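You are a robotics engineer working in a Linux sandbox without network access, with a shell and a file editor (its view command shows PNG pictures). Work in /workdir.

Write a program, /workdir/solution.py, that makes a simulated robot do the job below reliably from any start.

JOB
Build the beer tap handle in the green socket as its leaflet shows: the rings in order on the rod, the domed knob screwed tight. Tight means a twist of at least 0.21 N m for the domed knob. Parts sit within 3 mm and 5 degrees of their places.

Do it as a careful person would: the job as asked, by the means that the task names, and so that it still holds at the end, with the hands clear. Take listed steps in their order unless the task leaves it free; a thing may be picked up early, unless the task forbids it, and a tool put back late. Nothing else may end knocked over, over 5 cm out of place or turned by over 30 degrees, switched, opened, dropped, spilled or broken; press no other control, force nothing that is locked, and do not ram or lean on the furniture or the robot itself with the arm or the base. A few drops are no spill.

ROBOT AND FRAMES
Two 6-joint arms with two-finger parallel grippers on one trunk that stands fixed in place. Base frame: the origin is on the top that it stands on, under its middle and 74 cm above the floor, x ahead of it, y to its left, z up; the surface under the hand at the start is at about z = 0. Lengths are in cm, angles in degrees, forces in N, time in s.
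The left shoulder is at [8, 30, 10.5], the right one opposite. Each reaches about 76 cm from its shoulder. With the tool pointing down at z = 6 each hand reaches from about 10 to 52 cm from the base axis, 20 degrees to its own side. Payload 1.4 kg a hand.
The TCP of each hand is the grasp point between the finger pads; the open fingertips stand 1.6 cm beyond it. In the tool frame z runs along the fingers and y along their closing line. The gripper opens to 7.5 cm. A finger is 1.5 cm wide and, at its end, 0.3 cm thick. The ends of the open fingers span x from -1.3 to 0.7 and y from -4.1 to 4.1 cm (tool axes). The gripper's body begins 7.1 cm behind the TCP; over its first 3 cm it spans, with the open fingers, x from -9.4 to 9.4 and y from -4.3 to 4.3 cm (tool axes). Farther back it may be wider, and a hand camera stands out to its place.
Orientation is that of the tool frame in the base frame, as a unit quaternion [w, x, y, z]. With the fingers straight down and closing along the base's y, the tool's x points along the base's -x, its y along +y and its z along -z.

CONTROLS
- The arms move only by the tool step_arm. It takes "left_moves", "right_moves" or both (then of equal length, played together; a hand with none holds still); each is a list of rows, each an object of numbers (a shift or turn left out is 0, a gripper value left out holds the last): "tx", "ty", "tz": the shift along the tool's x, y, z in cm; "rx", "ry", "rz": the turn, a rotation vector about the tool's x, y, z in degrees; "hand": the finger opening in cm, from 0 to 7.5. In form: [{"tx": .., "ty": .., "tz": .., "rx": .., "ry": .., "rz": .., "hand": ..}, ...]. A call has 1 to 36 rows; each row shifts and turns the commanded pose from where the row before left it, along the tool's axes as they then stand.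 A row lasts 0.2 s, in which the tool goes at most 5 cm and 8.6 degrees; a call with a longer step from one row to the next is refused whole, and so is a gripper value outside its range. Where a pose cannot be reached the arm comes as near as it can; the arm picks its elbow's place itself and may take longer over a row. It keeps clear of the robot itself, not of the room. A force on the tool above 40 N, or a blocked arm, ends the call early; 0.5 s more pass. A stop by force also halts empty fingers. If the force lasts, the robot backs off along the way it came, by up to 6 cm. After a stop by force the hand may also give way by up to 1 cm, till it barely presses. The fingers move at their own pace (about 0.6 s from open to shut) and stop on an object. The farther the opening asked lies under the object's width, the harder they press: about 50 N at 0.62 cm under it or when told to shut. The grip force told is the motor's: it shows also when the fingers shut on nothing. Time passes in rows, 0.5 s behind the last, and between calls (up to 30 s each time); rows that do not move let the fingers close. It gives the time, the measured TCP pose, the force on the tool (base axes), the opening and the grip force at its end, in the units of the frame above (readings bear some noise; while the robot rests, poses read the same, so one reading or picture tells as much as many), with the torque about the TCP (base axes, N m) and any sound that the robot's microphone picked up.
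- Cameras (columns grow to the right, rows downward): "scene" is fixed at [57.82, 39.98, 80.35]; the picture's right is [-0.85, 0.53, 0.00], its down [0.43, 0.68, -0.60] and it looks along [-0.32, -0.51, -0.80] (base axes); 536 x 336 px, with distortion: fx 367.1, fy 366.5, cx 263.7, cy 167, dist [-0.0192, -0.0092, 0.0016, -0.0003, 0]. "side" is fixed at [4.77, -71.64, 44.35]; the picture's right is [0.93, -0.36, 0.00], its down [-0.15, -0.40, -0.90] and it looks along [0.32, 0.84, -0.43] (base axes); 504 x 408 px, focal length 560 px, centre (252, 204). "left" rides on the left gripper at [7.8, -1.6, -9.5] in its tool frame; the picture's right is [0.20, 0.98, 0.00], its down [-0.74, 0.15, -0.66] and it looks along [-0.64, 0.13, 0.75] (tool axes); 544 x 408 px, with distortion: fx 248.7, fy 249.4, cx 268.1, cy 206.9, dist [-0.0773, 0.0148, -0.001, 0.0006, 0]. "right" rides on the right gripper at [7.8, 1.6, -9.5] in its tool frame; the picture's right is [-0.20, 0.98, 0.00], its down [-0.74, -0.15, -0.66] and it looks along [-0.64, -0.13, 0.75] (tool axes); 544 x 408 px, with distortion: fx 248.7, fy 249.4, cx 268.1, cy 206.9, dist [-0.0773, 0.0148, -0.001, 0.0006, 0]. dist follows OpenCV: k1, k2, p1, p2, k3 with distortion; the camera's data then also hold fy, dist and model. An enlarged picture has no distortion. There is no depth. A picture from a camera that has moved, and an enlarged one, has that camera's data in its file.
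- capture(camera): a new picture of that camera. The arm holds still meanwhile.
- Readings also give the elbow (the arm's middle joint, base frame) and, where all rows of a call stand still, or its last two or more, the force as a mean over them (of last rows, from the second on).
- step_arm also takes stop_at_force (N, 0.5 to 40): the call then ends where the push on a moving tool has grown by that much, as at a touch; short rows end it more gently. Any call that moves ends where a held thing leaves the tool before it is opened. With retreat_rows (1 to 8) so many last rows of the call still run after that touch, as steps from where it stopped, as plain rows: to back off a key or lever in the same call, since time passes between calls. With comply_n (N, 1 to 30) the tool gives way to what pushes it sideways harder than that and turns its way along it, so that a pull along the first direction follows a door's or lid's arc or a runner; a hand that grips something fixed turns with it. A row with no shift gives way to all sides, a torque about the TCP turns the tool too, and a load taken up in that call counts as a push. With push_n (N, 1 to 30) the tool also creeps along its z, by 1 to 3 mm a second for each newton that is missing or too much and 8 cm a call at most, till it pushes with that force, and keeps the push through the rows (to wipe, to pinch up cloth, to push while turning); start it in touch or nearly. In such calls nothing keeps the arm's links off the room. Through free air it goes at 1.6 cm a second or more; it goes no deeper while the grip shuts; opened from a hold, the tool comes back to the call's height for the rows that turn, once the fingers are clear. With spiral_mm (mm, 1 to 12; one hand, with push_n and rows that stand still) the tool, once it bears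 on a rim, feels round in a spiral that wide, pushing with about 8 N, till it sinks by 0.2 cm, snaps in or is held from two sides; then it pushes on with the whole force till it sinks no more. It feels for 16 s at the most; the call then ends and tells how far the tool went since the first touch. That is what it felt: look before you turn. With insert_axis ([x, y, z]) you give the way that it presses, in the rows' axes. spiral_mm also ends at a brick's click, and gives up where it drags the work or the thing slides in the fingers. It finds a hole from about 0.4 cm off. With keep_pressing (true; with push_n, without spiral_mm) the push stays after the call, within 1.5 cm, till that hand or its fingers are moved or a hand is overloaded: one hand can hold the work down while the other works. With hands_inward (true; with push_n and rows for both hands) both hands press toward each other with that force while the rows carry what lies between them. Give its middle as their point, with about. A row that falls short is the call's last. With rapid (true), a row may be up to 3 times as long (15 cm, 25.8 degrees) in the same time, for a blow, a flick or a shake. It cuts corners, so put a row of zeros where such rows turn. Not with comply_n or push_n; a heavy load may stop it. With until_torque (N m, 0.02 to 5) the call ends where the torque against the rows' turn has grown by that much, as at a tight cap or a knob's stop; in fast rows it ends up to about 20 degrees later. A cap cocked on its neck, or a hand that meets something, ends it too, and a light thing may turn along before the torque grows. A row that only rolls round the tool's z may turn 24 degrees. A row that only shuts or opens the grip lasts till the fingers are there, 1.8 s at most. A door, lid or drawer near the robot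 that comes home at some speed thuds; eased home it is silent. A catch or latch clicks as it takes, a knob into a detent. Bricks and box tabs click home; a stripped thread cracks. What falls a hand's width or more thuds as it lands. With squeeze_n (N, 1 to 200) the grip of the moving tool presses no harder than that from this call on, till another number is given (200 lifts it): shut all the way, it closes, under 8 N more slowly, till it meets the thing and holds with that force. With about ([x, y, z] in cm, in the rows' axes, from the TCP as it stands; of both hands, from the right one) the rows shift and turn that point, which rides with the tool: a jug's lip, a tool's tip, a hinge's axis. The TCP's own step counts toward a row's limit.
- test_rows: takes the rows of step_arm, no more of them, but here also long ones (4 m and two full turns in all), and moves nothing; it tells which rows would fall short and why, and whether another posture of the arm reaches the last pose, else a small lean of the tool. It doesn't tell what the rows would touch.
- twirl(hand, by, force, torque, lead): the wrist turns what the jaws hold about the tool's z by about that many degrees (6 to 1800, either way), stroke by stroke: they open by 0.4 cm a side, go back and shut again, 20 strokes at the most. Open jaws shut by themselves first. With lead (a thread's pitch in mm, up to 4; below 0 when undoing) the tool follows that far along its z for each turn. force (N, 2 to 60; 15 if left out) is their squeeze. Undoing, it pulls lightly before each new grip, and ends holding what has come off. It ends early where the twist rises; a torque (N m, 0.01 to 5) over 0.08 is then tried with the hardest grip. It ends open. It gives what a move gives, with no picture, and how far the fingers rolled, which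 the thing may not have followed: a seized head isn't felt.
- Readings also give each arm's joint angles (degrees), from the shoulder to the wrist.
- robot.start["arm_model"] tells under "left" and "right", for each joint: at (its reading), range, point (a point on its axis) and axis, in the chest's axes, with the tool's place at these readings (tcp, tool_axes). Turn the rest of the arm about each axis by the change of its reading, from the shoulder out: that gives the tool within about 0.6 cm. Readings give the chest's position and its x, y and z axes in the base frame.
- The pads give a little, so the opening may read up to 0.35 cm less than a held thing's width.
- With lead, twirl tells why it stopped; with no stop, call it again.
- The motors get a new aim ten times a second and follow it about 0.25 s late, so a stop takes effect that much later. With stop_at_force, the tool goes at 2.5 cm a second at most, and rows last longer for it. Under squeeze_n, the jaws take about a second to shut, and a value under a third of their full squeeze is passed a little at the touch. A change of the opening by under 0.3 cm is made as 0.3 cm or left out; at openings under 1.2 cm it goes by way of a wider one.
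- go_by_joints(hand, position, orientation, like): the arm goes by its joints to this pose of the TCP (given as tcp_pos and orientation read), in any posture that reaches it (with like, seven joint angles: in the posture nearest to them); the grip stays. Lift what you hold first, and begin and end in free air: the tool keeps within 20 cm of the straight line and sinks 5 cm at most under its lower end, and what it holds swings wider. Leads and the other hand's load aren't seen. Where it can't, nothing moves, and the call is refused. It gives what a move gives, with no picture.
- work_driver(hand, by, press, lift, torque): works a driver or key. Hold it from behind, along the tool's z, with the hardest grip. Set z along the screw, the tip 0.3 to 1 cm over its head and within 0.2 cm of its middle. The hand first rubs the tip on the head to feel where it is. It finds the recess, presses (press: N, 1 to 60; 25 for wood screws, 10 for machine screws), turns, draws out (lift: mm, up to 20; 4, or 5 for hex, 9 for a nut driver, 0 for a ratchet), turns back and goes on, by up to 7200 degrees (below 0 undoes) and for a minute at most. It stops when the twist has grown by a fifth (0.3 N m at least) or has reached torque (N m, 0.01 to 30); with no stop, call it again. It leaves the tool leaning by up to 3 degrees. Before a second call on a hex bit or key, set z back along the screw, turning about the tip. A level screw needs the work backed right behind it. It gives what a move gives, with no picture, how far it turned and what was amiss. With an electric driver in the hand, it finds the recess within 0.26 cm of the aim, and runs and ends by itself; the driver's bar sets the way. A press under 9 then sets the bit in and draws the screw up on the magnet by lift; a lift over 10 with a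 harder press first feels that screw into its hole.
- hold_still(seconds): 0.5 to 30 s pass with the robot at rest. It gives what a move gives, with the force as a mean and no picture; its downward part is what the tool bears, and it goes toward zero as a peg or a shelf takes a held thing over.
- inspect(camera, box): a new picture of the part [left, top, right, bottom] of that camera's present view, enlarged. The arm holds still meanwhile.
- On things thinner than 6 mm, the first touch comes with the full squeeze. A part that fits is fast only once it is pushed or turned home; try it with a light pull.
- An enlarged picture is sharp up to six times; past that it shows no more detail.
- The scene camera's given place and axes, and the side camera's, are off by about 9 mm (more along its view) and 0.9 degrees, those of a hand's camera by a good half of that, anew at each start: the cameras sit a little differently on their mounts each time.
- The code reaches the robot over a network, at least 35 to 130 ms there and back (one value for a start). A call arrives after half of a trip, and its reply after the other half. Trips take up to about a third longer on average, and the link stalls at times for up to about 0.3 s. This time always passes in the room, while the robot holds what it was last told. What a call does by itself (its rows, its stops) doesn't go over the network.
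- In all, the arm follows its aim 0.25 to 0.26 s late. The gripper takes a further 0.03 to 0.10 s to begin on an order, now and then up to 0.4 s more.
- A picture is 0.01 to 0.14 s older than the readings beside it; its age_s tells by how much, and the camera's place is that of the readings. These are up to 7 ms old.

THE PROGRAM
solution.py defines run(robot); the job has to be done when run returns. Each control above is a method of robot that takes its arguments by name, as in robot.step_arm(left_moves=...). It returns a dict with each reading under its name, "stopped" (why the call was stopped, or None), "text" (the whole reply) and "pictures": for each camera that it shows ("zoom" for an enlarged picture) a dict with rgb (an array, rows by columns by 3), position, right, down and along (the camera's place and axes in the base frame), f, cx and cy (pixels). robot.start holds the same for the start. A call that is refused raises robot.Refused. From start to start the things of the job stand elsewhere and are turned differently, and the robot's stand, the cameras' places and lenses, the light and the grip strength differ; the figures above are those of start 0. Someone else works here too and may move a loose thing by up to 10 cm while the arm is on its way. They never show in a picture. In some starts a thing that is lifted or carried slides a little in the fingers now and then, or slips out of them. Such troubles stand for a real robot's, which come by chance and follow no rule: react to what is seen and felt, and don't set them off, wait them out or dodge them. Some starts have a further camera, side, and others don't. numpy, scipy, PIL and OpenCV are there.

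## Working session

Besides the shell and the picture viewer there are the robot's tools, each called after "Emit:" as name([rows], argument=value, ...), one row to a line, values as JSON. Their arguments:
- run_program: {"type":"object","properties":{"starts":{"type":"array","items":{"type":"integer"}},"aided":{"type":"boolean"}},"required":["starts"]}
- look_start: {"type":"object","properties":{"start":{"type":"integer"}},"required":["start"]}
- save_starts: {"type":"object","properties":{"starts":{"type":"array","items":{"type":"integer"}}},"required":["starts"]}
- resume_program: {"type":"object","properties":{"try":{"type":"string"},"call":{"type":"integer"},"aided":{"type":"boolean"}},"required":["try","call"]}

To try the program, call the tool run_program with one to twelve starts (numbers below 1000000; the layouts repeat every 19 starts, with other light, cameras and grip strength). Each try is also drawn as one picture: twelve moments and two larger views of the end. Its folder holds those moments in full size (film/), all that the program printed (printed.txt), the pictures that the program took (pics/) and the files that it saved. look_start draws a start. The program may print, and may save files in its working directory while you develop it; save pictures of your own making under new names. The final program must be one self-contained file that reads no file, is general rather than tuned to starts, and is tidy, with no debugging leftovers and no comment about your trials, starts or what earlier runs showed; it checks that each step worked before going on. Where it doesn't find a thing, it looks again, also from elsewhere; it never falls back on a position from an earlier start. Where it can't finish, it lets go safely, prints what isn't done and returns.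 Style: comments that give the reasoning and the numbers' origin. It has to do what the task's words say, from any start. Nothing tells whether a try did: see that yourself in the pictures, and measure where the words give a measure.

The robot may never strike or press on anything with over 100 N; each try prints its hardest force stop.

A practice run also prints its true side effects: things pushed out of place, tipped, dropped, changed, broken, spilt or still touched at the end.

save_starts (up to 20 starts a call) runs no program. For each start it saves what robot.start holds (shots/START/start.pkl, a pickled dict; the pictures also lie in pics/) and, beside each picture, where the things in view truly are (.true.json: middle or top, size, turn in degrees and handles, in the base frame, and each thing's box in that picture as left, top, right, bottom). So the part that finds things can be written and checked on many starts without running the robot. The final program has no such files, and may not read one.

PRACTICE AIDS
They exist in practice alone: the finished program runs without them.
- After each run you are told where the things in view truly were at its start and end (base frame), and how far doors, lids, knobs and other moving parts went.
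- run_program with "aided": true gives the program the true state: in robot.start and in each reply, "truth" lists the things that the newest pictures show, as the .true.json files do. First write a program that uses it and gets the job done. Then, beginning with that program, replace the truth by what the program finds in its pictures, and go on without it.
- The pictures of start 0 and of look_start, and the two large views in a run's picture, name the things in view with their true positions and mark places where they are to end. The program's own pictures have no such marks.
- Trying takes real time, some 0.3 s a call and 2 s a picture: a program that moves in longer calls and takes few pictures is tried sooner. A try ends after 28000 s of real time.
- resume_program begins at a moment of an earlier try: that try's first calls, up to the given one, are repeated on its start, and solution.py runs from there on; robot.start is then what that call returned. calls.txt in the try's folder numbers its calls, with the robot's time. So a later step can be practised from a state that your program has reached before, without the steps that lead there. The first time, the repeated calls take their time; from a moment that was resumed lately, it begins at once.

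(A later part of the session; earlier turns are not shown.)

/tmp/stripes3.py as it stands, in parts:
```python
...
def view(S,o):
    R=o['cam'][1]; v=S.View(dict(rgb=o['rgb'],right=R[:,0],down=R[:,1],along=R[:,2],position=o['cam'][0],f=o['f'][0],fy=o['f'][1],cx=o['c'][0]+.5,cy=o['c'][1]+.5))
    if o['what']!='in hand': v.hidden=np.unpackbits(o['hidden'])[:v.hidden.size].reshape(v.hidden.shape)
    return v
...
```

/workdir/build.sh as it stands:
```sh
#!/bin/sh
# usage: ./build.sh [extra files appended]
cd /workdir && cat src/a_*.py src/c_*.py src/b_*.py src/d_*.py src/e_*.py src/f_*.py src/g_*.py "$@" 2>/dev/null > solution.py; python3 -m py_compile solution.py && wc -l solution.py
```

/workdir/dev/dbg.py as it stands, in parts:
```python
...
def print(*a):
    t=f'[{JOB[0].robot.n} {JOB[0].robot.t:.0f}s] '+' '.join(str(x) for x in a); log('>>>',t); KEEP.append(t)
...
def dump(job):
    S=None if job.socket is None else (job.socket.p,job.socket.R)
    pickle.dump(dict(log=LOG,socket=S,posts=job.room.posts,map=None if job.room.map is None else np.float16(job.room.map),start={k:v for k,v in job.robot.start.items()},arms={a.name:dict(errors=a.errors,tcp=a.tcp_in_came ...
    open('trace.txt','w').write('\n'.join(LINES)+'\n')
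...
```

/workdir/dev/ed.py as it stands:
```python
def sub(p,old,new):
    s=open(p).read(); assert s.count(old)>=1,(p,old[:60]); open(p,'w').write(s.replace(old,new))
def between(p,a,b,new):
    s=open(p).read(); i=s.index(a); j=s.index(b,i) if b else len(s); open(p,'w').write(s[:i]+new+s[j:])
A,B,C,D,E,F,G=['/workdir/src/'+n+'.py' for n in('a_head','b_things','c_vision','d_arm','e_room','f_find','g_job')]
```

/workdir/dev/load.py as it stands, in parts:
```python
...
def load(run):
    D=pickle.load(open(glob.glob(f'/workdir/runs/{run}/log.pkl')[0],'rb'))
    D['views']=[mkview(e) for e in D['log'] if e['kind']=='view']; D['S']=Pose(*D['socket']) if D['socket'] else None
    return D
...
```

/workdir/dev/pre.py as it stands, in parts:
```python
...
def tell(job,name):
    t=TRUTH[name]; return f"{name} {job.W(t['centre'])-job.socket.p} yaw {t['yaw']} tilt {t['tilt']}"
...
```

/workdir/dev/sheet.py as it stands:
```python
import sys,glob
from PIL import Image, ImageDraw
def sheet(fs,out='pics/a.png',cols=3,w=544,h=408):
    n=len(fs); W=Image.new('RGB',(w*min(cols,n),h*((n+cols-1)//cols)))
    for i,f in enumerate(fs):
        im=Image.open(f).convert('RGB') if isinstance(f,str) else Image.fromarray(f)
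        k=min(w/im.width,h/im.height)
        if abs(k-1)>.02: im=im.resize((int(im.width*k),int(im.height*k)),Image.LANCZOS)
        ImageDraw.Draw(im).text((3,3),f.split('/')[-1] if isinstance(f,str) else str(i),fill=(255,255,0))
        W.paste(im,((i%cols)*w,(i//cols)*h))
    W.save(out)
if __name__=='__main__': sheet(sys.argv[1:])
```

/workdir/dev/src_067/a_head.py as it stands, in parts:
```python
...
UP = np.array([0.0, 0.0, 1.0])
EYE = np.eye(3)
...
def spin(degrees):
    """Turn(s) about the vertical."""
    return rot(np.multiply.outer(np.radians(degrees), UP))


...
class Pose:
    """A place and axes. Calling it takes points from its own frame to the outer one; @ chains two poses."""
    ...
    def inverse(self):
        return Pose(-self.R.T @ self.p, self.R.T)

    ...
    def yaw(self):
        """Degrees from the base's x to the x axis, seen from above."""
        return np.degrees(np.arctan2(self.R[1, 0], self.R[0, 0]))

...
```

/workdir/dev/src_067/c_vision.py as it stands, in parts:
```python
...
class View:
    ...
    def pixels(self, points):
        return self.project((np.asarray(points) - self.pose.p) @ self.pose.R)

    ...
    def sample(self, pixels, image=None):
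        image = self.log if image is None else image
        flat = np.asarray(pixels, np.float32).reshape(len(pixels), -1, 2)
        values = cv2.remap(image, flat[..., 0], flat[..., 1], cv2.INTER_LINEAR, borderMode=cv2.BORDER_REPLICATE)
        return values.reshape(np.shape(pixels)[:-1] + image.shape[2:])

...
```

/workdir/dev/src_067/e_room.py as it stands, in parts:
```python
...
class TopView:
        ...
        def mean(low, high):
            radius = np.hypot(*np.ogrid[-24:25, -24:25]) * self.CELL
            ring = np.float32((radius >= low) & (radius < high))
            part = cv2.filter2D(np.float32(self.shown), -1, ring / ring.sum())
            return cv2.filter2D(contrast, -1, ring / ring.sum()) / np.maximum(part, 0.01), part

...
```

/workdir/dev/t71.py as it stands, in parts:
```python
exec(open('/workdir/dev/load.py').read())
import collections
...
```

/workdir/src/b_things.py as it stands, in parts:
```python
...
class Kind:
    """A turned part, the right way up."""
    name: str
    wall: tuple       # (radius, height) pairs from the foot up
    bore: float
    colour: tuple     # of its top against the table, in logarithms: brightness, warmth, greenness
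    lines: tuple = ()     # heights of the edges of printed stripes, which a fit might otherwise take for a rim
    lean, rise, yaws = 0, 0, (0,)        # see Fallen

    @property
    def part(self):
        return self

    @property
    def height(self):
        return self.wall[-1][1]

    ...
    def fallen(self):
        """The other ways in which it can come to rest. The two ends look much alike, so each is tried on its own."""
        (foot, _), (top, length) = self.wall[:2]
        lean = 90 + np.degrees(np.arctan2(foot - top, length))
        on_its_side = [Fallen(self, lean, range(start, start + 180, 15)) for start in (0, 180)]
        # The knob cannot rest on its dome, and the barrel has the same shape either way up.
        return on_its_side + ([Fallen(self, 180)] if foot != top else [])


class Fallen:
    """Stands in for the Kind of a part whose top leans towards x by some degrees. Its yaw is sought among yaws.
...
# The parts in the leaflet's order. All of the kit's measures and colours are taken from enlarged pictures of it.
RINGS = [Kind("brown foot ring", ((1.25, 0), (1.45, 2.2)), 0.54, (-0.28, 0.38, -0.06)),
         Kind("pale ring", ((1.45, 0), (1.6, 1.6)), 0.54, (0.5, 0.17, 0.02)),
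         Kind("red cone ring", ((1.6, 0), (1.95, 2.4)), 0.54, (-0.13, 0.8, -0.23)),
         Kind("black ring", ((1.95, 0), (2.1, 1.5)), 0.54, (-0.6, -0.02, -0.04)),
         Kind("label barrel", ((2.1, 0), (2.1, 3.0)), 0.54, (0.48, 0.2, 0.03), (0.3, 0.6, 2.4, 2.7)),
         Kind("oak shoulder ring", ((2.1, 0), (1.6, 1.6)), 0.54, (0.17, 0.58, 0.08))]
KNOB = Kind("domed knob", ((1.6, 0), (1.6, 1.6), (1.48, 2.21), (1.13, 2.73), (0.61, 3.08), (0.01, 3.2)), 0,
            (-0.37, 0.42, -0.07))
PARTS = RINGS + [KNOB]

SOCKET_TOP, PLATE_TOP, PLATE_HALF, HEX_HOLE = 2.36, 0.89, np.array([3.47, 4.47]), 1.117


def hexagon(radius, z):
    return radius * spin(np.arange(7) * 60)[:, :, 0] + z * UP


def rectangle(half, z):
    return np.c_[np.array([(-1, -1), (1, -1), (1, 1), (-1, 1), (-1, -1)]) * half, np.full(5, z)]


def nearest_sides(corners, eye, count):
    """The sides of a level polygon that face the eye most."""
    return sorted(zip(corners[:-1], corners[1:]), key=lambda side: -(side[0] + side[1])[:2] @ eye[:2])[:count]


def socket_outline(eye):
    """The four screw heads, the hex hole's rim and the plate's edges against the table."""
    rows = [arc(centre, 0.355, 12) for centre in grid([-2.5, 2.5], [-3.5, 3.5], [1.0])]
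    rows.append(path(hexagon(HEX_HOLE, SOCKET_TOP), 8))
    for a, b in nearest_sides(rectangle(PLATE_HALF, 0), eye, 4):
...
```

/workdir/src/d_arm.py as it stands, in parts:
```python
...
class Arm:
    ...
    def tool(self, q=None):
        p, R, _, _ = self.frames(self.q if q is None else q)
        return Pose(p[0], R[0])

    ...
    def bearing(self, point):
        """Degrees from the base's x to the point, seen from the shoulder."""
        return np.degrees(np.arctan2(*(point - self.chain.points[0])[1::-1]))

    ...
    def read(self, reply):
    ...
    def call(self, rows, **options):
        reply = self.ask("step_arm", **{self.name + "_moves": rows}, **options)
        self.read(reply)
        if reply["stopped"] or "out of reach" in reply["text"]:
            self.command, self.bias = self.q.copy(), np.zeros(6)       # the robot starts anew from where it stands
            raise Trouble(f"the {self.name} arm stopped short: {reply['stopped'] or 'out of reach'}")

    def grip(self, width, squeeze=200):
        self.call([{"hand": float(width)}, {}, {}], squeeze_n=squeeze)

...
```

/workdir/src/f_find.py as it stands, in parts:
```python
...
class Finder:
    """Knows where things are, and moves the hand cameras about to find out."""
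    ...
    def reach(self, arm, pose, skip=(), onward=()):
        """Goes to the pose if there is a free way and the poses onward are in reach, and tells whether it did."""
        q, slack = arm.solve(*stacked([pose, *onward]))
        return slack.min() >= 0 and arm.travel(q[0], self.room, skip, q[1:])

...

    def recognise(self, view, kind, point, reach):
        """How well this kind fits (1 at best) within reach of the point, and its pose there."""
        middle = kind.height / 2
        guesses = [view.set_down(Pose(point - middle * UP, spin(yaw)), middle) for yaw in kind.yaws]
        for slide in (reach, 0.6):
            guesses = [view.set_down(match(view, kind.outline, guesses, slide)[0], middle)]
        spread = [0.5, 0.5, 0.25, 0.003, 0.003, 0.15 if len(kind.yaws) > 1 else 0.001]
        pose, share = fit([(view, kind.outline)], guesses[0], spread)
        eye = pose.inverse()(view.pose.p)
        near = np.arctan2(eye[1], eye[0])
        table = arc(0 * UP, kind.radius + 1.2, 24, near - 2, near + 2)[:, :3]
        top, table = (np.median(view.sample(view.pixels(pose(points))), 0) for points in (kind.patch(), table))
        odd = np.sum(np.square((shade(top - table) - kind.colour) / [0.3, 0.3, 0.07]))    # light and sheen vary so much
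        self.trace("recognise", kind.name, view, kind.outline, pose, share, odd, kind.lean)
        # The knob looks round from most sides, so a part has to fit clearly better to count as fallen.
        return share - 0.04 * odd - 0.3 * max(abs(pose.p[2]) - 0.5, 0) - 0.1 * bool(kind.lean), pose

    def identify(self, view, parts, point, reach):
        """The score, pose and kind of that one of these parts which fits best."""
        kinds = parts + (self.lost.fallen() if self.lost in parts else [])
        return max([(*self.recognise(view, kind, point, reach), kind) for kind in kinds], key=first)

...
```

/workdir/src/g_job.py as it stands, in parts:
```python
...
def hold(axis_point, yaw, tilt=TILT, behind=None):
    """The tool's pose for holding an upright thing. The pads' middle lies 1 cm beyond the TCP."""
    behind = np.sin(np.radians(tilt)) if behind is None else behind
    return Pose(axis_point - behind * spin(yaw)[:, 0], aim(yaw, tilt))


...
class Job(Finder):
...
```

View /workdir/pics/a.png

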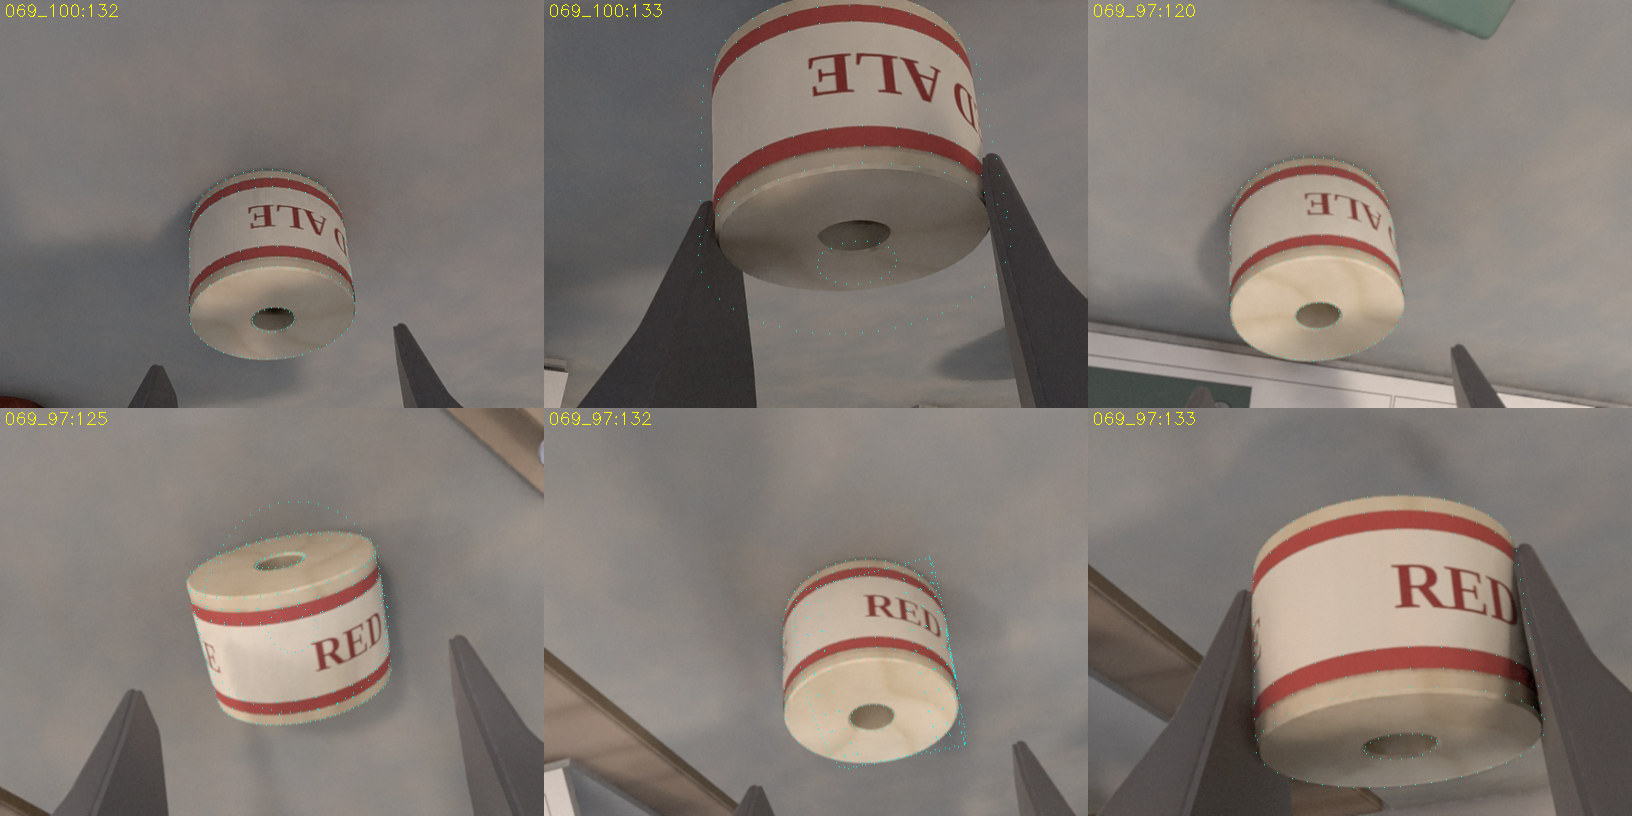

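```bash
cd /workdir && cat > dev/t72.py <<'EOF'
exec(open('/workdir/dev/load.py').read())
k=RINGS[4]; S=[]
def strip(v,pose,half=56):
    eye=pose.inverse()(v.pose.p); near=np.degrees(np.arctan2(eye[1],eye[0]))
    wall=k.radius*spin(near+np.arange(-half,half))[:,:,0]+np.arange(2.3,0.7,-0.0367)[:,None,None]*UP
    return v.sample(v.pixels(pose(wall)))[...,1]
for run in sys.argv[1:]:
    D=load(run)
    for v in D['views']:
        fits=[f for f in v.e.get('fits',[]) if f[0]=='recognise']
        if not fits: continue
        f=max(fits,key=lambda f:f[4])
        if f[4]<.62 or f[1]!=k.name: continue
        pose=Pose(*f[3]); e=pose.inverse()(v.pose.p)
        S.append((run,np.linalg.norm(e),np.degrees(np.arctan2(e[2],np.hypot(*e[:2]))),strip(v,pose)))
pickle.dump(S,open('/tmp/strips.pkl','wb'))
ims=[]
for run,d,el,s in S:
    im=np.uint8(np.clip((s-np.median(s))*200+200,0,255)); im=cv2.resize(im,None,fx=2,fy=2); im=cv2.copyMakeBorder(im,14,2,2,2,0)
    cv2.putText(im,'%s d%d e%d'%(run[-3:],d,el),(2,11),0,.4,255); ims.append(im)
while len(ims)%7: ims.append(0*ims[0])
cv2.imwrite('pics/a.png',np.vstack([np.hstack(ims[i:i+7]) for i in range(0,len(ims),7)]))
EOF
python3 dev/t72.py 048_start100 048_start104 048_start109 048_start97 049_start107 056_start112 056_start119 056_start120 056_start121 057_start118 060_start129 047_start103 047_start110 047_start99 045_start101 046_start102 036_start105 044_start98
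```

```text
(no output)
```

View /workdir/pics/a.png

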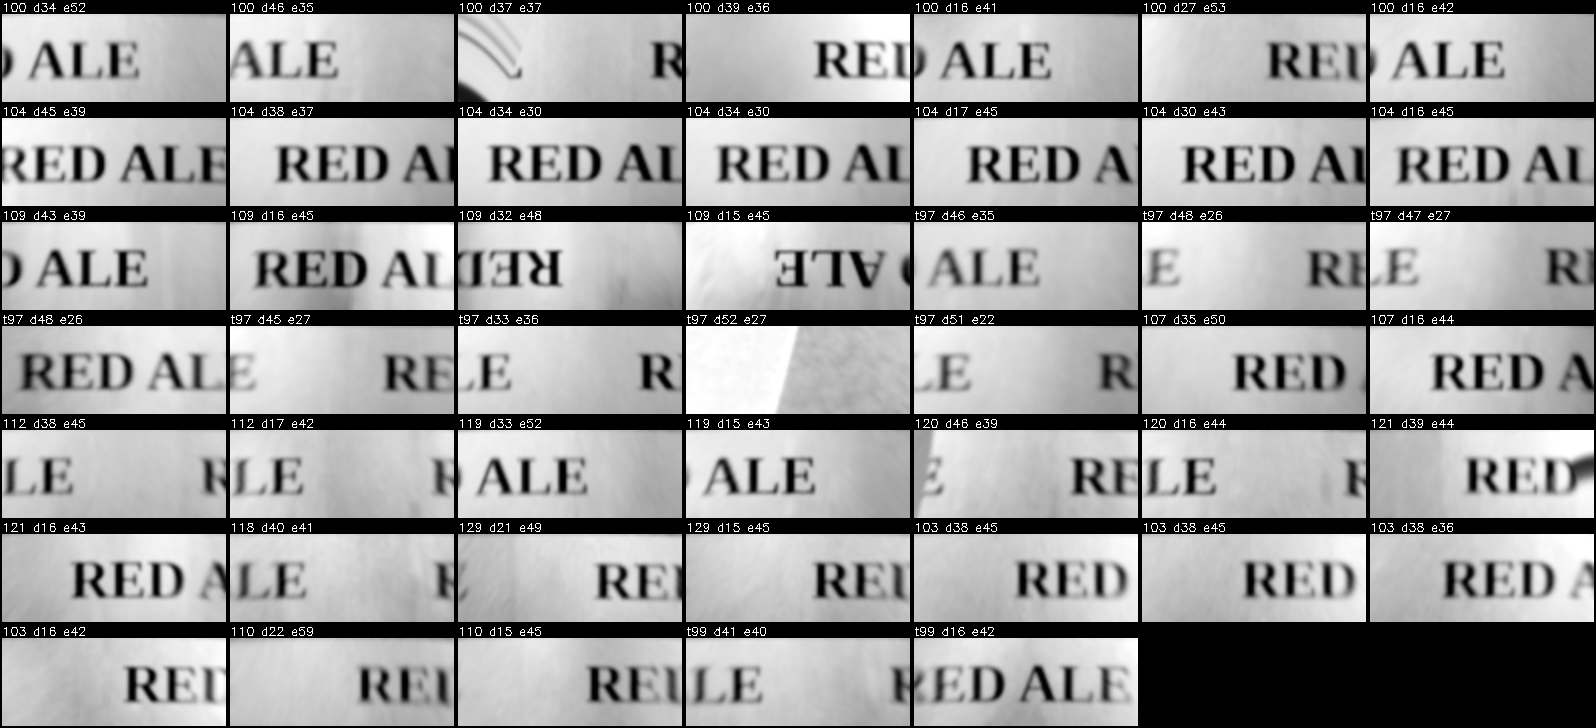

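```bash
cd /workdir && cat > dev/t73.py <<'EOF'
import cv2,pickle,numpy as np
from scipy import ndimage
print(cv2.__version__)
S=pickle.load(open('/tmp/strips.pkl','rb'))
for font,th in ((cv2.FONT_HERSHEY_TRIPLEX,3),(cv2.FONT_HERSHEY_COMPLEX,3),(cv2.FONT_HERSHEY_COMPLEX,5),(cv2.FONT_HERSHEY_SIMPLEX,6)):
  for blur in (1.0,1.5):
    ink=cv2.putText(np.zeros((80,400),np.uint8),'RED ALE',(10,60),font,2,255,th)
    x,y,w,h=cv2.boundingRect(ink); ink=cv2.resize(ink[y:y+h,x:x+w],(113,19),interpolation=cv2.INTER_AREA)
    T=cv2.GaussianBlur(np.float32(np.tile(np.pad(ink,((9,9),(33,34))),2)),(0,0),blur)
    out=[]
    for run,d,el,s in S:
        s=s[7:-7]; s=np.float32(np.median(s[[0,1,-2,-1]],0)-s)
        a,b=(cv2.matchTemplate(T,np.ascontiguousarray(q),cv2.TM_CCOEFF_NORMED).max() for q in (s,s[::-1,::-1]))
        out.append((a,a-b))
    out=np.array(out); print(font,th,blur,'corr med %.2f'%np.median(out[:,0]),np.sort(out[:,1]).round(2)[[0,1,2,3,4,5,6,7,10,20,30]])
EOF
python3 dev/t73.py
```

```text
4.12.0
4 3 1.0 corr med 0.70 [-0.2  -0.12  0.04  0.04  0.05  0.05  0.05  0.05  0.08  0.2   0.23]
4 3 1.5 corr med 0.72 [-0.18 -0.14  0.04  0.05  0.06  0.06  0.06  0.06  0.07  0.17  0.21]
3 3 1.0 corr med 0.67 [-0.2  -0.11  0.04  0.05  0.06  0.06  0.06  0.07  0.08  0.19  0.23]
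3 3 1.5 corr med 0.70 [-0.18 -0.13  0.05  0.06  0.06  0.07  0.08  0.08  0.09  0.19  0.22]
3 5 1.0 corr med 0.67 [-0.16 -0.12  0.04  0.04  0.05  0.05  0.08  0.08  0.09  0.16  0.19]
3 5 1.5 corr med 0.69 [-0.14 -0.13  0.03  0.04  0.05  0.06  0.08  0.09  0.1   0.15  0.18]
0 6 1.0 corr med 0.64 [-0.23 -0.08  0.02  0.02  0.05  0.06  0.06  0.06  0.07  0.12  0.22]
0 6 1.5 corr med 0.67 [-0.21 -0.09  0.03  0.04  0.07  0.07  0.08  0.08  0.08  0.14  0.21]
```

```bash
cd /workdir && cat > /tmp/e3.py <<'EOF'
exec(open('/workdir/dev/ed.py').read())
sub(B,'''    lean, rise, yaws = 0, 0, (0,)        # see Fallen
''','''    lean, rise, yaws, seat = 0, 0, (0,), Pose(np.zeros(3), EYE)        # see Fallen
''')
sub(B,'''        # The knob cannot rest on its dome, and the barrel has the same shape either way up.
        return on_its_side + ([Fallen(self, 180)] if foot != top else [])
''','''        return on_its_side + ([Fallen(self, 180)] if self.bore else [])        # the knob rolls off its dome
''')
sub(B,'''RINGS = [Kind("brown''','''BARREL = Kind("label barrel", ((2.1, 0), (2.1, 3.0)), 0.54, (0.48, 0.2, 0.03), (0.3, 0.6, 2.4, 2.7))
RINGS = [Kind("brown''')
sub(B,'''         Kind("label barrel", ((2.1, 0), (2.1, 3.0)), 0.54, (0.48, 0.2, 0.03), (0.3, 0.6, 2.4, 2.7)),
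''','''         BARREL,
''')
sub(B,'''PARTS = RINGS + [KNOB]
''','''PARTS = RINGS + [KNOB]


def reads_upright(view, barrel):
    """Whether the words on the barrel at this pose fit better as they are than turned over; its shape does not tell.

    They run round it twice, 113 degrees long and 0.7 cm tall. The wall is unrolled at a degree (0.37 mm) to the pixel.
    """
    ink = cv2.putText(np.zeros((80, 400), np.uint8), "RED ALE", (10, 60), cv2.FONT_HERSHEY_TRIPLEX, 2, 255, 3)
    x, y, width, height = cv2.boundingRect(ink)
    ink = cv2.resize(ink[y:y + height, x:x + width], (113, 19), interpolation=cv2.INTER_AREA)
    label = cv2.GaussianBlur(np.float32(np.tile(np.pad(ink, ((9, 9), (0, 180 - 113))), 2)), (0, 0), 1.2)
    eye = barrel.inverse()(view.pose.p)
    angles = np.degrees(np.arctan2(eye[1], eye[0])) + np.arange(-56, 56)
    wall = BARREL.radius * spin(angles)[:, :, 0] + np.linspace(2.04, 0.96, 30)[:, None, None] * UP
    green = view.sample(view.pixels(barrel(wall)))[..., 1]
    red_print = green[[0, -1]].mean(0) - green                                 # against the paper over and under it
    upright, turned = (cv2.matchTemplate(label, seen.copy(), cv2.TM_CCOEFF_NORMED).max()
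                       for seen in (red_print, red_print[::-1, ::-1]))
    return upright > turned

''')
sub(F,'''        # The knob looks round from most sides, so a part has to fit clearly better to count as fallen.
        return share - 0.04 * odd - 0.3 * max(abs(pose.p[2]) - 0.5, 0) - 0.1 * bool(kind.lean), pose
''','''        score = share - 0.04 * odd - 0.3 * max(abs(pose.p[2]) - 0.5, 0)
        if kind.part is self.lost is BARREL and not reads_upright(view, pose @ kind.seat):
            score -= 0.3
        return score - 0.1 * (kind.part is KNOB and kind.lean > 0), pose       # upright, it may fit that shape as well
''')
EOF
python3 /tmp/e3.py; python3 final.py; cat > dev/t74.py <<'EOF'
exec(open('/workdir/dev/load.py').read())
F=Finder.__new__(Finder); F.lost=BARREL
for run in sys.argv[1:]:
    D=load(run); out=[]
    for i,v in enumerate(D['views']):
        fits=[f for f in v.e.get('fits',[]) if f[0][:9]=='recognise']
        if not fits: continue
        f=max(fits,key=lambda f:f[4])
        if f[4]<.62 or f[1]!=BARREL.name: continue
        s,p,k=F.identify(v,[BARREL],f[3][0]*[1,1,0]+1.6*UP,1.5)
        out.append('%d:%.2f/%d/%.0f(t%s)'%(i,s,k.lean,p.yaw(),v.e['truth'].get(BARREL.name,{}).get('tilt')))
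    print(run,*out)
EOF
python3 dev/t74.py 069_start97 048_start109 048_start100 056_start112 047_start110
```

```text
2020 lines
069_start97 29:0.86/0/-0(t0) 101:0.75/0/-0(t0) 120:0.78/0/-0(t0) 123:0.71/90/140(t90) 125:0.72/90/139(t90) 129:0.90/180/-0(t180) 132:0.90/180/0(t180)
048_start109 29:0.81/0/-0(t0) 68:0.82/0/-0(t0) 76:0.94/180/0(t180) 79:0.88/180/-0(t180)
048_start100 26:0.89/0/0(t0) 33:0.88/0/0(t0) 63:0.77/0/0(t0) 89:0.91/0/-0(t0) 173:0.85/0/0(t0) 179:0.94/0/0(t0) 180:0.82/0/-0(t0)
056_start112 31:0.76/0/-0(t0) 64:0.83/0/-0(t0)
047_start110 35:0.85/0/-0(t0) 64:0.89/0/0(t0)
```

```bash
cd /workdir && cat > dev/exp_drop2.py <<'EOF'

_put_on=Job.put_on; _tip=Job.tip_up; DROP=[]
def put_on(self,kind,*a):
    if not DROP:
        r=np.random.default_rng(int(abs(self.socket.p[1])*1000)); DROP.extend([r,*[PARTS[i] for i in r.permutation(7)[:4]]])
    if kind in DROP[1:]:
        r,arm=DROP[0],self.right; DROP[1:]=[k for k in DROP[1:] if k is not kind]; p=arm.tool().p
        for _ in range(40):
            f=r.uniform(.1,.6); q=p+f*(self.socket.p-p)+r.normal(0,1.5,3); q[2]=r.uniform(12,19)
            if np.linalg.norm((q-self.socket.p)[:2])>6 and self.reach(arm,hold(q,arm.bearing(q)+r.uniform(-40,40),r.uniform(45,105))): break
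        w=arm.width; arm.call([{'hand':w+1.2},{},{},{}]); arm.grip(0,40); print('dropped',kind.name,'at',q.round())
    return _put_on(self,kind,*a)
Job.put_on=put_on
def tip_up(self,arm,kind,grip,degrees):
    print('tip',arm.name,kind.name[:5],round(kind.lean),degrees,'t',TRUTH.get(kind.name,{}).get('tilt')); _tip(self,arm,kind,grip,degrees)
Job.tip_up=tip_up
_leave=Job.leave
def leave(self):
    _leave(self); print('tilts',[TRUTH.get(k.name,{}).get('tilt') for k in PARTS])
Job.leave=leave
EOF
./build.sh dev/dbg.py dev/exp_drop2.py
```

```text
2135 solution.py
```

Emit:
run_program(starts=[98,99,101,102], aided=true)

```text
start 98: the program ran to its end; ended at 849 s after 856 calls; force stops 0; side effects: none; picture: runs/070_start98/film.png
truly, at the start (base frame, cm): core rod middle [43.6, -28.4, 8.6], turned -72.0 degrees; brown foot ring middle [36.5, 10.4, 1.1], turned 117.0 degrees; pale ring middle [48.1, -27.7, 0.8], turned 58.0 degrees; red cone ring middle [23.7, -15.5, 1.2], turned -166.0 degrees; black ring middle [27.8, -30.9, 0.8], turned -57.0 degrees; label barrel middle [30.5, -20.0, 1.5], turned 6.0 degrees; oak shoulder ring middle [40.3, -40.8, 0.8], turned 4.0 degrees; domed knob middle [47.8, -14.3, 1.6], turned -174.0 degrees; red sleeve middle [34.5, 28.0, 3.8], turned 90.0 degrees; black thumb nut middle [37.5, 41.0, 12.5], turned -90.0 degrees; clamp washer middle [37.5, 41.0, 10.7], turned 90.0 degrees; worn sleeve middle [37.5, 41.0, 6.2], turned 90.0 degrees; wide green sleeve middle [41.5, 19.0, 3.8], turned 90.0 degrees; leaflet middle [61.9, 41.0, 13.3], turned -90.0 degrees; pale slat middle [21.9, -50.6, 2.3], turned 0.0 degrees; leaflet middle [62.9, -6.6, 13.3], turned -89.0 degrees
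truly, at the end (base frame, cm): core rod middle [37.5, -15.0, 9.2], turned -30.0 degrees; brown foot ring middle [37.5, -15.0, 5.1], turned 88.0 degrees; pale ring middle [55.3, 71.8, 1.5], turned 124.0 degrees; red cone ring middle [23.7, -15.5, 1.2], turned -166.0 degrees; black ring middle [27.8, -30.9, 0.8], turned -57.0 degrees; label barrel middle [30.5, -20.0, 1.5], turned 6.0 degrees; oak shoulder ring middle [40.3, -40.8, 0.8], turned 4.0 degrees; domed knob middle [47.8, -14.3, 1.6], turned -174.0 degrees; black thumb nut middle [37.5, 41.0, 12.5], turned -90.0 degrees; clamp washer middle [37.5, 41.0, 10.7], turned 90.0 degrees; worn sleeve middle [37.5, 41.0, 6.2], turned 90.0 degrees; red sleeve middle [34.5, 28.0, 3.8], turned 90.0 degrees; pale slat middle [21.9, -50.6, 2.3], turned 0.0 degrees; pale slat middle [21.9, -54.8, 2.3], turned 0.0 degrees; pale slat middle [21.9, -59.0, 2.3], turned 0.0 degrees; wide green sleeve middle [41.5, 19.0, 3.8], turned 90.0 degrees
[198 182s] dropped pale ring at [ 43. -26.  17.]
[201 187s] Trouble with the pale ring: the pale ring is not seen in the fingers.
[368 351s] Trouble with the pale ring: the pale ring was not found.
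[512 493s] Trouble with the pale ring: no free grasp on the pale ring.
[672 668s] Trouble with the pale ring: the pale ring was not found.
[689 689s] Trouble with the pale ring: no free grasp on the pale ring.
[840 829s] Trouble with the pale ring: the pale ring was not found.
[850 842s] Giving up: the pale ring did not get to its place in 6 tries. Not done: pale ring, red cone ring, black ring, label barrel, oak shoulder ring, domed knob.
[856 849s] tilts [0, 83, 0, 0, 0, 0, 0] cpu 104

start 99: the program ran to its end; ended at 1136 s after 997 calls; force stops 0; side effects: none; picture: runs/070_start99/film.png
truly, at the start (base frame, cm): core rod middle [33.0, -22.0, 8.6], turned -70.0 degrees; brown foot ring middle [17.2, -3.1, 1.1], turned 104.0 degrees; pale ring middle [19.0, -9.9, 0.8], turned -135.0 degrees; red cone ring middle [22.3, 4.7, 1.2], turned 149.0 degrees; black ring middle [32.7, 3.7, 0.8], turned -31.0 degrees; label barrel middle [36.1, -14.0, 1.5], turned 113.0 degrees; oak shoulder ring middle [27.2, -28.9, 0.8], turned -64.0 degrees; domed knob middle [19.0, 14.4, 1.6], turned -26.0 degrees; wide green sleeve middle [31.5, 24.0, 3.8], turned 90.0 degrees; red sleeve middle [24.5, 33.0, 3.8], turned 90.0 degrees; black thumb nut middle [27.5, 46.0, 12.5], turned -90.0 degrees; clamp washer middle [27.5, 46.0, 10.7], turned 90.0 degrees; leaflet middle [51.9, 46.0, 13.3], turned -90.0 degrees; worn sleeve middle [27.5, 46.0, 6.2], turned 90.0 degrees; leaflet middle [52.1, -11.0, 13.3], turned -89.0 degrees; pale slat middle [11.9, -45.6, 2.3], turned 0.0 degrees
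truly, at the end (base frame, cm): core rod middle [27.5, -10.0, 9.2], turned -30.0 degrees; brown foot ring middle [27.5, -10.0, 5.1], turned -115.0 degrees; pale ring middle [26.7, -6.2, 1.8], turned -19.0 degrees; red cone ring middle [22.3, 5.1, 1.2], turned 151.0 degrees; black ring middle [32.7, 3.7, 0.8], turned -31.0 degrees; label barrel middle [36.1, -14.0, 1.5], turned 113.0 degrees; oak shoulder ring middle [27.2, -28.9, 0.8], turned -64.0 degrees; domed knob middle [19.0, 14.4, 1.6], turned -26.0 degrees; black thumb nut middle [27.5, 46.0, 12.5], turned -90.0 degrees; clamp washer middle [27.5, 46.0, 10.7], turned 90.0 degrees; worn sleeve middle [27.5, 46.0, 6.2], turned 90.0 degrees; red sleeve middle [24.5, 33.0, 3.8], turned 90.0 degrees; wide green sleeve middle [31.5, 24.0, 3.8], turned 90.0 degrees; pale slat middle [11.9, -45.6, 2.3], turned 0.0 degrees; pale slat middle [11.9, -49.8, 2.3], turned 0.0 degrees; pale slat middle [11.9, -54.0, 2.3], turned 0.0 degrees
[162 154s] dropped brown foot ring at [20. -7. 16.]
[165 158s] Trouble with the brown foot ring: the brown foot ring is not seen in the fingers.
[248 250s] dropped pale ring at [ 22. -11.  15.]
[251 253s] Trouble with the pale ring: the pale ring is not seen in the fingers.
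[397 432s] Trouble with the pale ring: the pale ring was not found.
[546 622s] Trouble with the pale ring: the pale ring was not found.
[690 782s] Trouble with the pale ring: the pale ring was not found.
[840 944s] Trouble with the pale ring: the pale ring was not found.
[981 1115s] Trouble with the pale ring: the pale ring was not found.
[991 1129s] Giving up: the pale ring did not get to its place in 6 tries. Not done: pale ring, red cone ring, black ring, label barrel, oak shoulder ring, domed knob.
[997 1136s] tilts [0, 180, 0, 0, 0, 0, 0] cpu 118

start 101: the program ran to its end; ended at 1202 s after 1035 calls; force stops 0; side effects: none; picture: runs/070_start101/film.png
truly, at the start (base frame, cm): core rod middle [38.0, -22.0, 8.6], turned -70.0 degrees; brown foot ring middle [26.1, 5.8, 1.1], turned -169.0 degrees; pale ring middle [26.7, -28.9, 0.8], turned -130.0 degrees; red cone ring middle [40.0, 6.0, 1.2], turned -96.0 degrees; black ring middle [13.8, -23.0, 0.8], turned -142.0 degrees; label barrel middle [26.6, 13.2, 1.5], turned -22.0 degrees; oak shoulder ring middle [38.8, -3.6, 0.8], turned -115.0 degrees; domed knob middle [18.1, -10.3, 1.6], turned 63.0 degrees; wide green sleeve middle [36.5, 24.0, 3.8], turned 90.0 degrees; red sleeve middle [29.5, 33.0, 3.8], turned 90.0 degrees; black thumb nut middle [32.5, 46.0, 12.5], turned -90.0 degrees; clamp washer middle [32.5, 46.0, 10.7], turned 90.0 degrees; worn sleeve middle [32.5, 46.0, 6.2], turned 90.0 degrees; leaflet middle [57.3, -14.2, 13.3], turned -88.0 degrees; leaflet middle [56.9, 46.0, 13.3], turned -90.0 degrees; pale slat middle [16.9, -45.5, 2.3], turned 0.0 degrees
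truly, at the end (base frame, cm): core rod middle [32.5, -10.0, 9.2], turned -32.0 degrees; brown foot ring middle [32.5, -10.0, 5.1], turned 166.0 degrees; pale ring middle [32.5, -10.0, 7.0], turned -19.0 degrees; red cone ring middle [32.5, -10.0, 9.0], turned -135.0 degrees; black ring middle [32.5, -10.0, 10.9], turned -26.0 degrees; label barrel middle [32.5, -10.0, 13.2], turned -47.0 degrees; oak shoulder ring middle [32.5, -10.0, 15.5], turned 44.0 degrees; domed knob middle [32.5, -10.0, 17.9], turned 52.0 degrees; black thumb nut middle [32.5, 46.0, 12.5], turned -90.0 degrees; clamp washer middle [32.5, 46.0, 10.7], turned 90.0 degrees; red sleeve middle [29.5, 33.0, 3.8], turned 90.0 degrees; worn sleeve middle [32.5, 46.0, 6.2], turned 90.0 degrees; pale slat middle [16.9, -45.5, 2.3], turned 0.0 degrees; wide green sleeve middle [36.5, 24.0, 3.8], turned 90.0 degrees; pale slat middle [16.9, -49.8, 2.3], turned 0.0 degrees; pale slat middle [16.9, -54.0, 2.3], turned 0.0 degrees
[221 204s] dropped pale ring at [ 30. -27.  18.]
[224 209s] Trouble with the pale ring: the pale ring is not seen in the fingers.
[304 291s] dropped red cone ring at [36.  2. 13.]
[307 295s] Trouble with the red cone ring: the red cone ring is not seen in the fingers.
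[505 518s] dropped label barrel at [27.  5. 19.]
[508 523s] Trouble with the label barrel: the label barrel is not seen in the fingers.
[588 604s] dropped oak shoulder ring at [38. -5. 18.]
[591 608s] Trouble with the oak shoulder ring: the oak shoulder ring is not seen in the fingers.
[633 651s] tip left oak s 107 23 t 109
[669 692s] tip left oak s 180 -78 t 179
[702 729s] tip right oak s 107 -71 t 108
[740 773s] Trouble with the oak shoulder ring: the right arm stopped short: stopped in row 5 (right hand): the held thing left the tool; the commanded pose is now the measured one.
[1029 1195s] The knob is tight: 0.39 N m, where 0.21 are asked.
[1033 1199s] The tap handle is built.
[1035 1202s] tilts [0, 0, 0, 0, 0, 0, 0] cpu 41

start 102: the program ran to its end; ended at 489 s after 470 calls; force stops 0; side effects: none; picture: runs/070_start102/film.png
truly, at the start (base frame, cm): core rod middle [33.0, -27.0, 8.6], turned -70.0 degrees; brown foot ring middle [37.2, -20.9, 1.1], turned -54.0 degrees; pale ring middle [15.4, -16.3, 0.8], turned -11.0 degrees; red cone ring middle [26.8, -1.0, 1.2], turned -152.0 degrees; black ring middle [36.6, -13.7, 0.8], turned 67.0 degrees; label barrel middle [29.3, -37.4, 1.5], turned -164.0 degrees; oak shoulder ring middle [16.6, -9.4, 0.8], turned 98.0 degrees; domed knob middle [24.8, 11.5, 1.6], turned -158.0 degrees; wide green sleeve middle [31.5, 19.0, 3.8], turned 90.0 degrees; leaflet middle [51.9, 41.0, 13.3], turned -90.0 degrees; black thumb nut middle [27.5, 41.0, 12.5], turned -90.0 degrees; clamp washer middle [27.5, 41.0, 10.7], turned 90.0 degrees; red sleeve middle [24.5, 28.0, 3.8], turned 90.0 degrees; worn sleeve middle [27.5, 41.0, 6.2], turned 90.0 degrees; leaflet middle [52.4, -16.0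, 13.3], turned -88.0 degrees; pale slat middle [11.9, -50.6, 2.3], turned 0.0 degrees
truly, at the end (base frame, cm): core rod middle [27.5, -15.0, 9.2], turned -30.0 degrees; brown foot ring middle [27.5, -15.0, 5.1], turned 32.0 degrees; pale ring middle [27.5, -15.0, 7.0], turned -73.0 degrees; red cone ring middle [40.8, 21.4, 1.8], turned 4.0 degrees; black ring middle [36.6, -13.7, 0.8], turned 67.0 degrees; label barrel middle [29.3, -37.4, 1.5], turned -164.0 degrees; oak shoulder ring middle [16.6, -9.4, 0.8], turned 98.0 degrees; domed knob middle [24.8, 11.5, 1.6], turned -158.0 degrees; black thumb nut middle [27.5, 41.0, 12.5], turned -90.0 degrees; clamp washer middle [27.5, 41.0, 10.7], turned 90.0 degrees; worn sleeve middle [27.5, 41.0, 6.2], turned 90.0 degrees; red sleeve middle [24.5, 28.0, 3.8], turned 90.0 degrees; wide green sleeve middle [31.1, 19.6, 3.8], turned 90.0 degrees; pale slat middle [11.9, -50.6, 2.3], turned 0.0 degrees; pale slat middle [11.9, -54.8, 2.3], turned 0.0 degrees; handle peg middle [29.0, -63.3, 3.2], turned -90.0 degrees
[171 156s] dropped brown foot ring at [ 33. -17.  18.]
[174 161s] Trouble with the brown foot ring: the brown foot ring is not seen in the fingers.
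[205 197s] tip right brown 85 -36 t 85
[236 240s] tip left brown 85 -61 t 85
[342 362s] dropped red cone ring at [28. -7. 15.]
[345 366s] Trouble with the red cone ring: the red cone ring is not seen in the fingers.
[372 386s] Trouble with the red cone ring: no free grasp on the red cone ring.
[388 408s] Trouble with the red cone ring: no free grasp on the red cone ring.
[413 431s] Trouble with the red cone ring: no free grasp on the red cone ring.
[436 451s] Trouble with the red cone ring: no free grasp on the red cone ring.
[453 468s] Trouble with the red cone ring: no free grasp on the red cone ring.
[464 481s] Giving up: the red cone ring did not get to its place in 6 tries. Not done: red cone ring, black ring, label barrel, oak shoulder ring, domed knob.
[470 489s] tilts [0, 0, 81, 0, 0, 0, 0] cpu 34
```

```bash
cd /workdir && cat runs/067_start148/printed.txt; wc -l runs/067_start148/calls.txt; ls runs/067_start148/pics | grep png | tail -22 | tr '\n' ' '; sed -n 1,3p runs/067_start148/calls.txt | cut -c1-250; cat dev/sheet.py
```

```text
Trouble with the domed knob: the domed knob does not go onto the rod.
The knob is tight: 0.38 N m, where 0.21 are asked.
The tap handle is built.
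706 runs/067_start148/calls.txt
350_zoom.png 353_zoom.png 376_zoom.png 380_zoom.png 393_zoom.png 396_zoom.png 417_zoom.png 424_zoom.png 429_zoom.png 432_zoom.png 446_zoom.png 452_zoom.png 455_zoom.png 472_zoom.png 486_zoom.png 502_zoom.png 519_zoom.png 533_zoom.png 550_zoom.png 557_zoom.png 561_zoom.png 759_zoom.png 1 1.8 s step_arm
2 3.7 s step_arm
3 3.8 s test_rows
import sys,glob
from PIL import Image, ImageDraw
def sheet(fs,out='pics/a.png',cols=3,w=544,h=408):
    n=len(fs); W=Image.new('RGB',(w*min(cols,n),h*((n+cols-1)//cols)))
    for i,f in enumerate(fs):
        im=Image.open(f).convert('RGB') if isinstance(f,str) else Image.fromarray(f)
        k=min(w/im.width,h/im.height)
        if abs(k-1)>.02: im=im.resize((int(im.width*k),int(im.height*k)),Image.LANCZOS)
        ImageDraw.Draw(im).text((3,3),f.split('/')[-1] if isinstance(f,str) else str(i),fill=(255,255,0))
        W.paste(im,((i%cols)*w,(i//cols)*h))
    W.save(out)
if __name__=='__main__': sheet(sys.argv[1:])
```

```bash
cd /workdir/runs/067_start148/pics && python3 /workdir/dev/sheet.py 2>/dev/null; cd /workdir && python3 dev/sheet.py $(for i in 452 455 472 486 502 519 533 550 561; do echo runs/067_start148/pics/${i}_zoom.png; done); sed -n '440,475p' runs/067_start148/calls.txt | tr '\n' ';'
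```

```text
440 456.1 s step_arm;441 456.2 s test_rows;442 457.2 s step_arm;443 457.4 s inspect;444 458.8 s step_arm;445 459.7 s step_arm;446 460.5 s step_arm;447 461.3 s step_arm;448 462.1 s step_arm;449 463.0 s step_arm;450 463.8 s step_arm;451 464.6 s step_arm;452 465.6 s step_arm;453 466.4 s step_arm;454 467.4 s step_arm;455 470.3 s step_arm;456 471.7 s step_arm;457 471.8 s test_rows;458 472.9 s step_arm;459 473.1 s inspect;460 474.5 s step_arm;461 475.4 s step_arm;462 476.2 s step_arm;463 477.0 s step_arm;464 477.9 s step_arm;465 478.7 s step_arm;466 479.5 s step_arm;467 480.4 s step_arm;468 481.2 s step_arm;469 482.0 s step_arm;470 483.1 s step_arm;471 486.0 s step_arm;472 487.4 s step_arm;473 487.6 s test_rows;474 488.6 s step_arm;475 488.7 s inspect;
```

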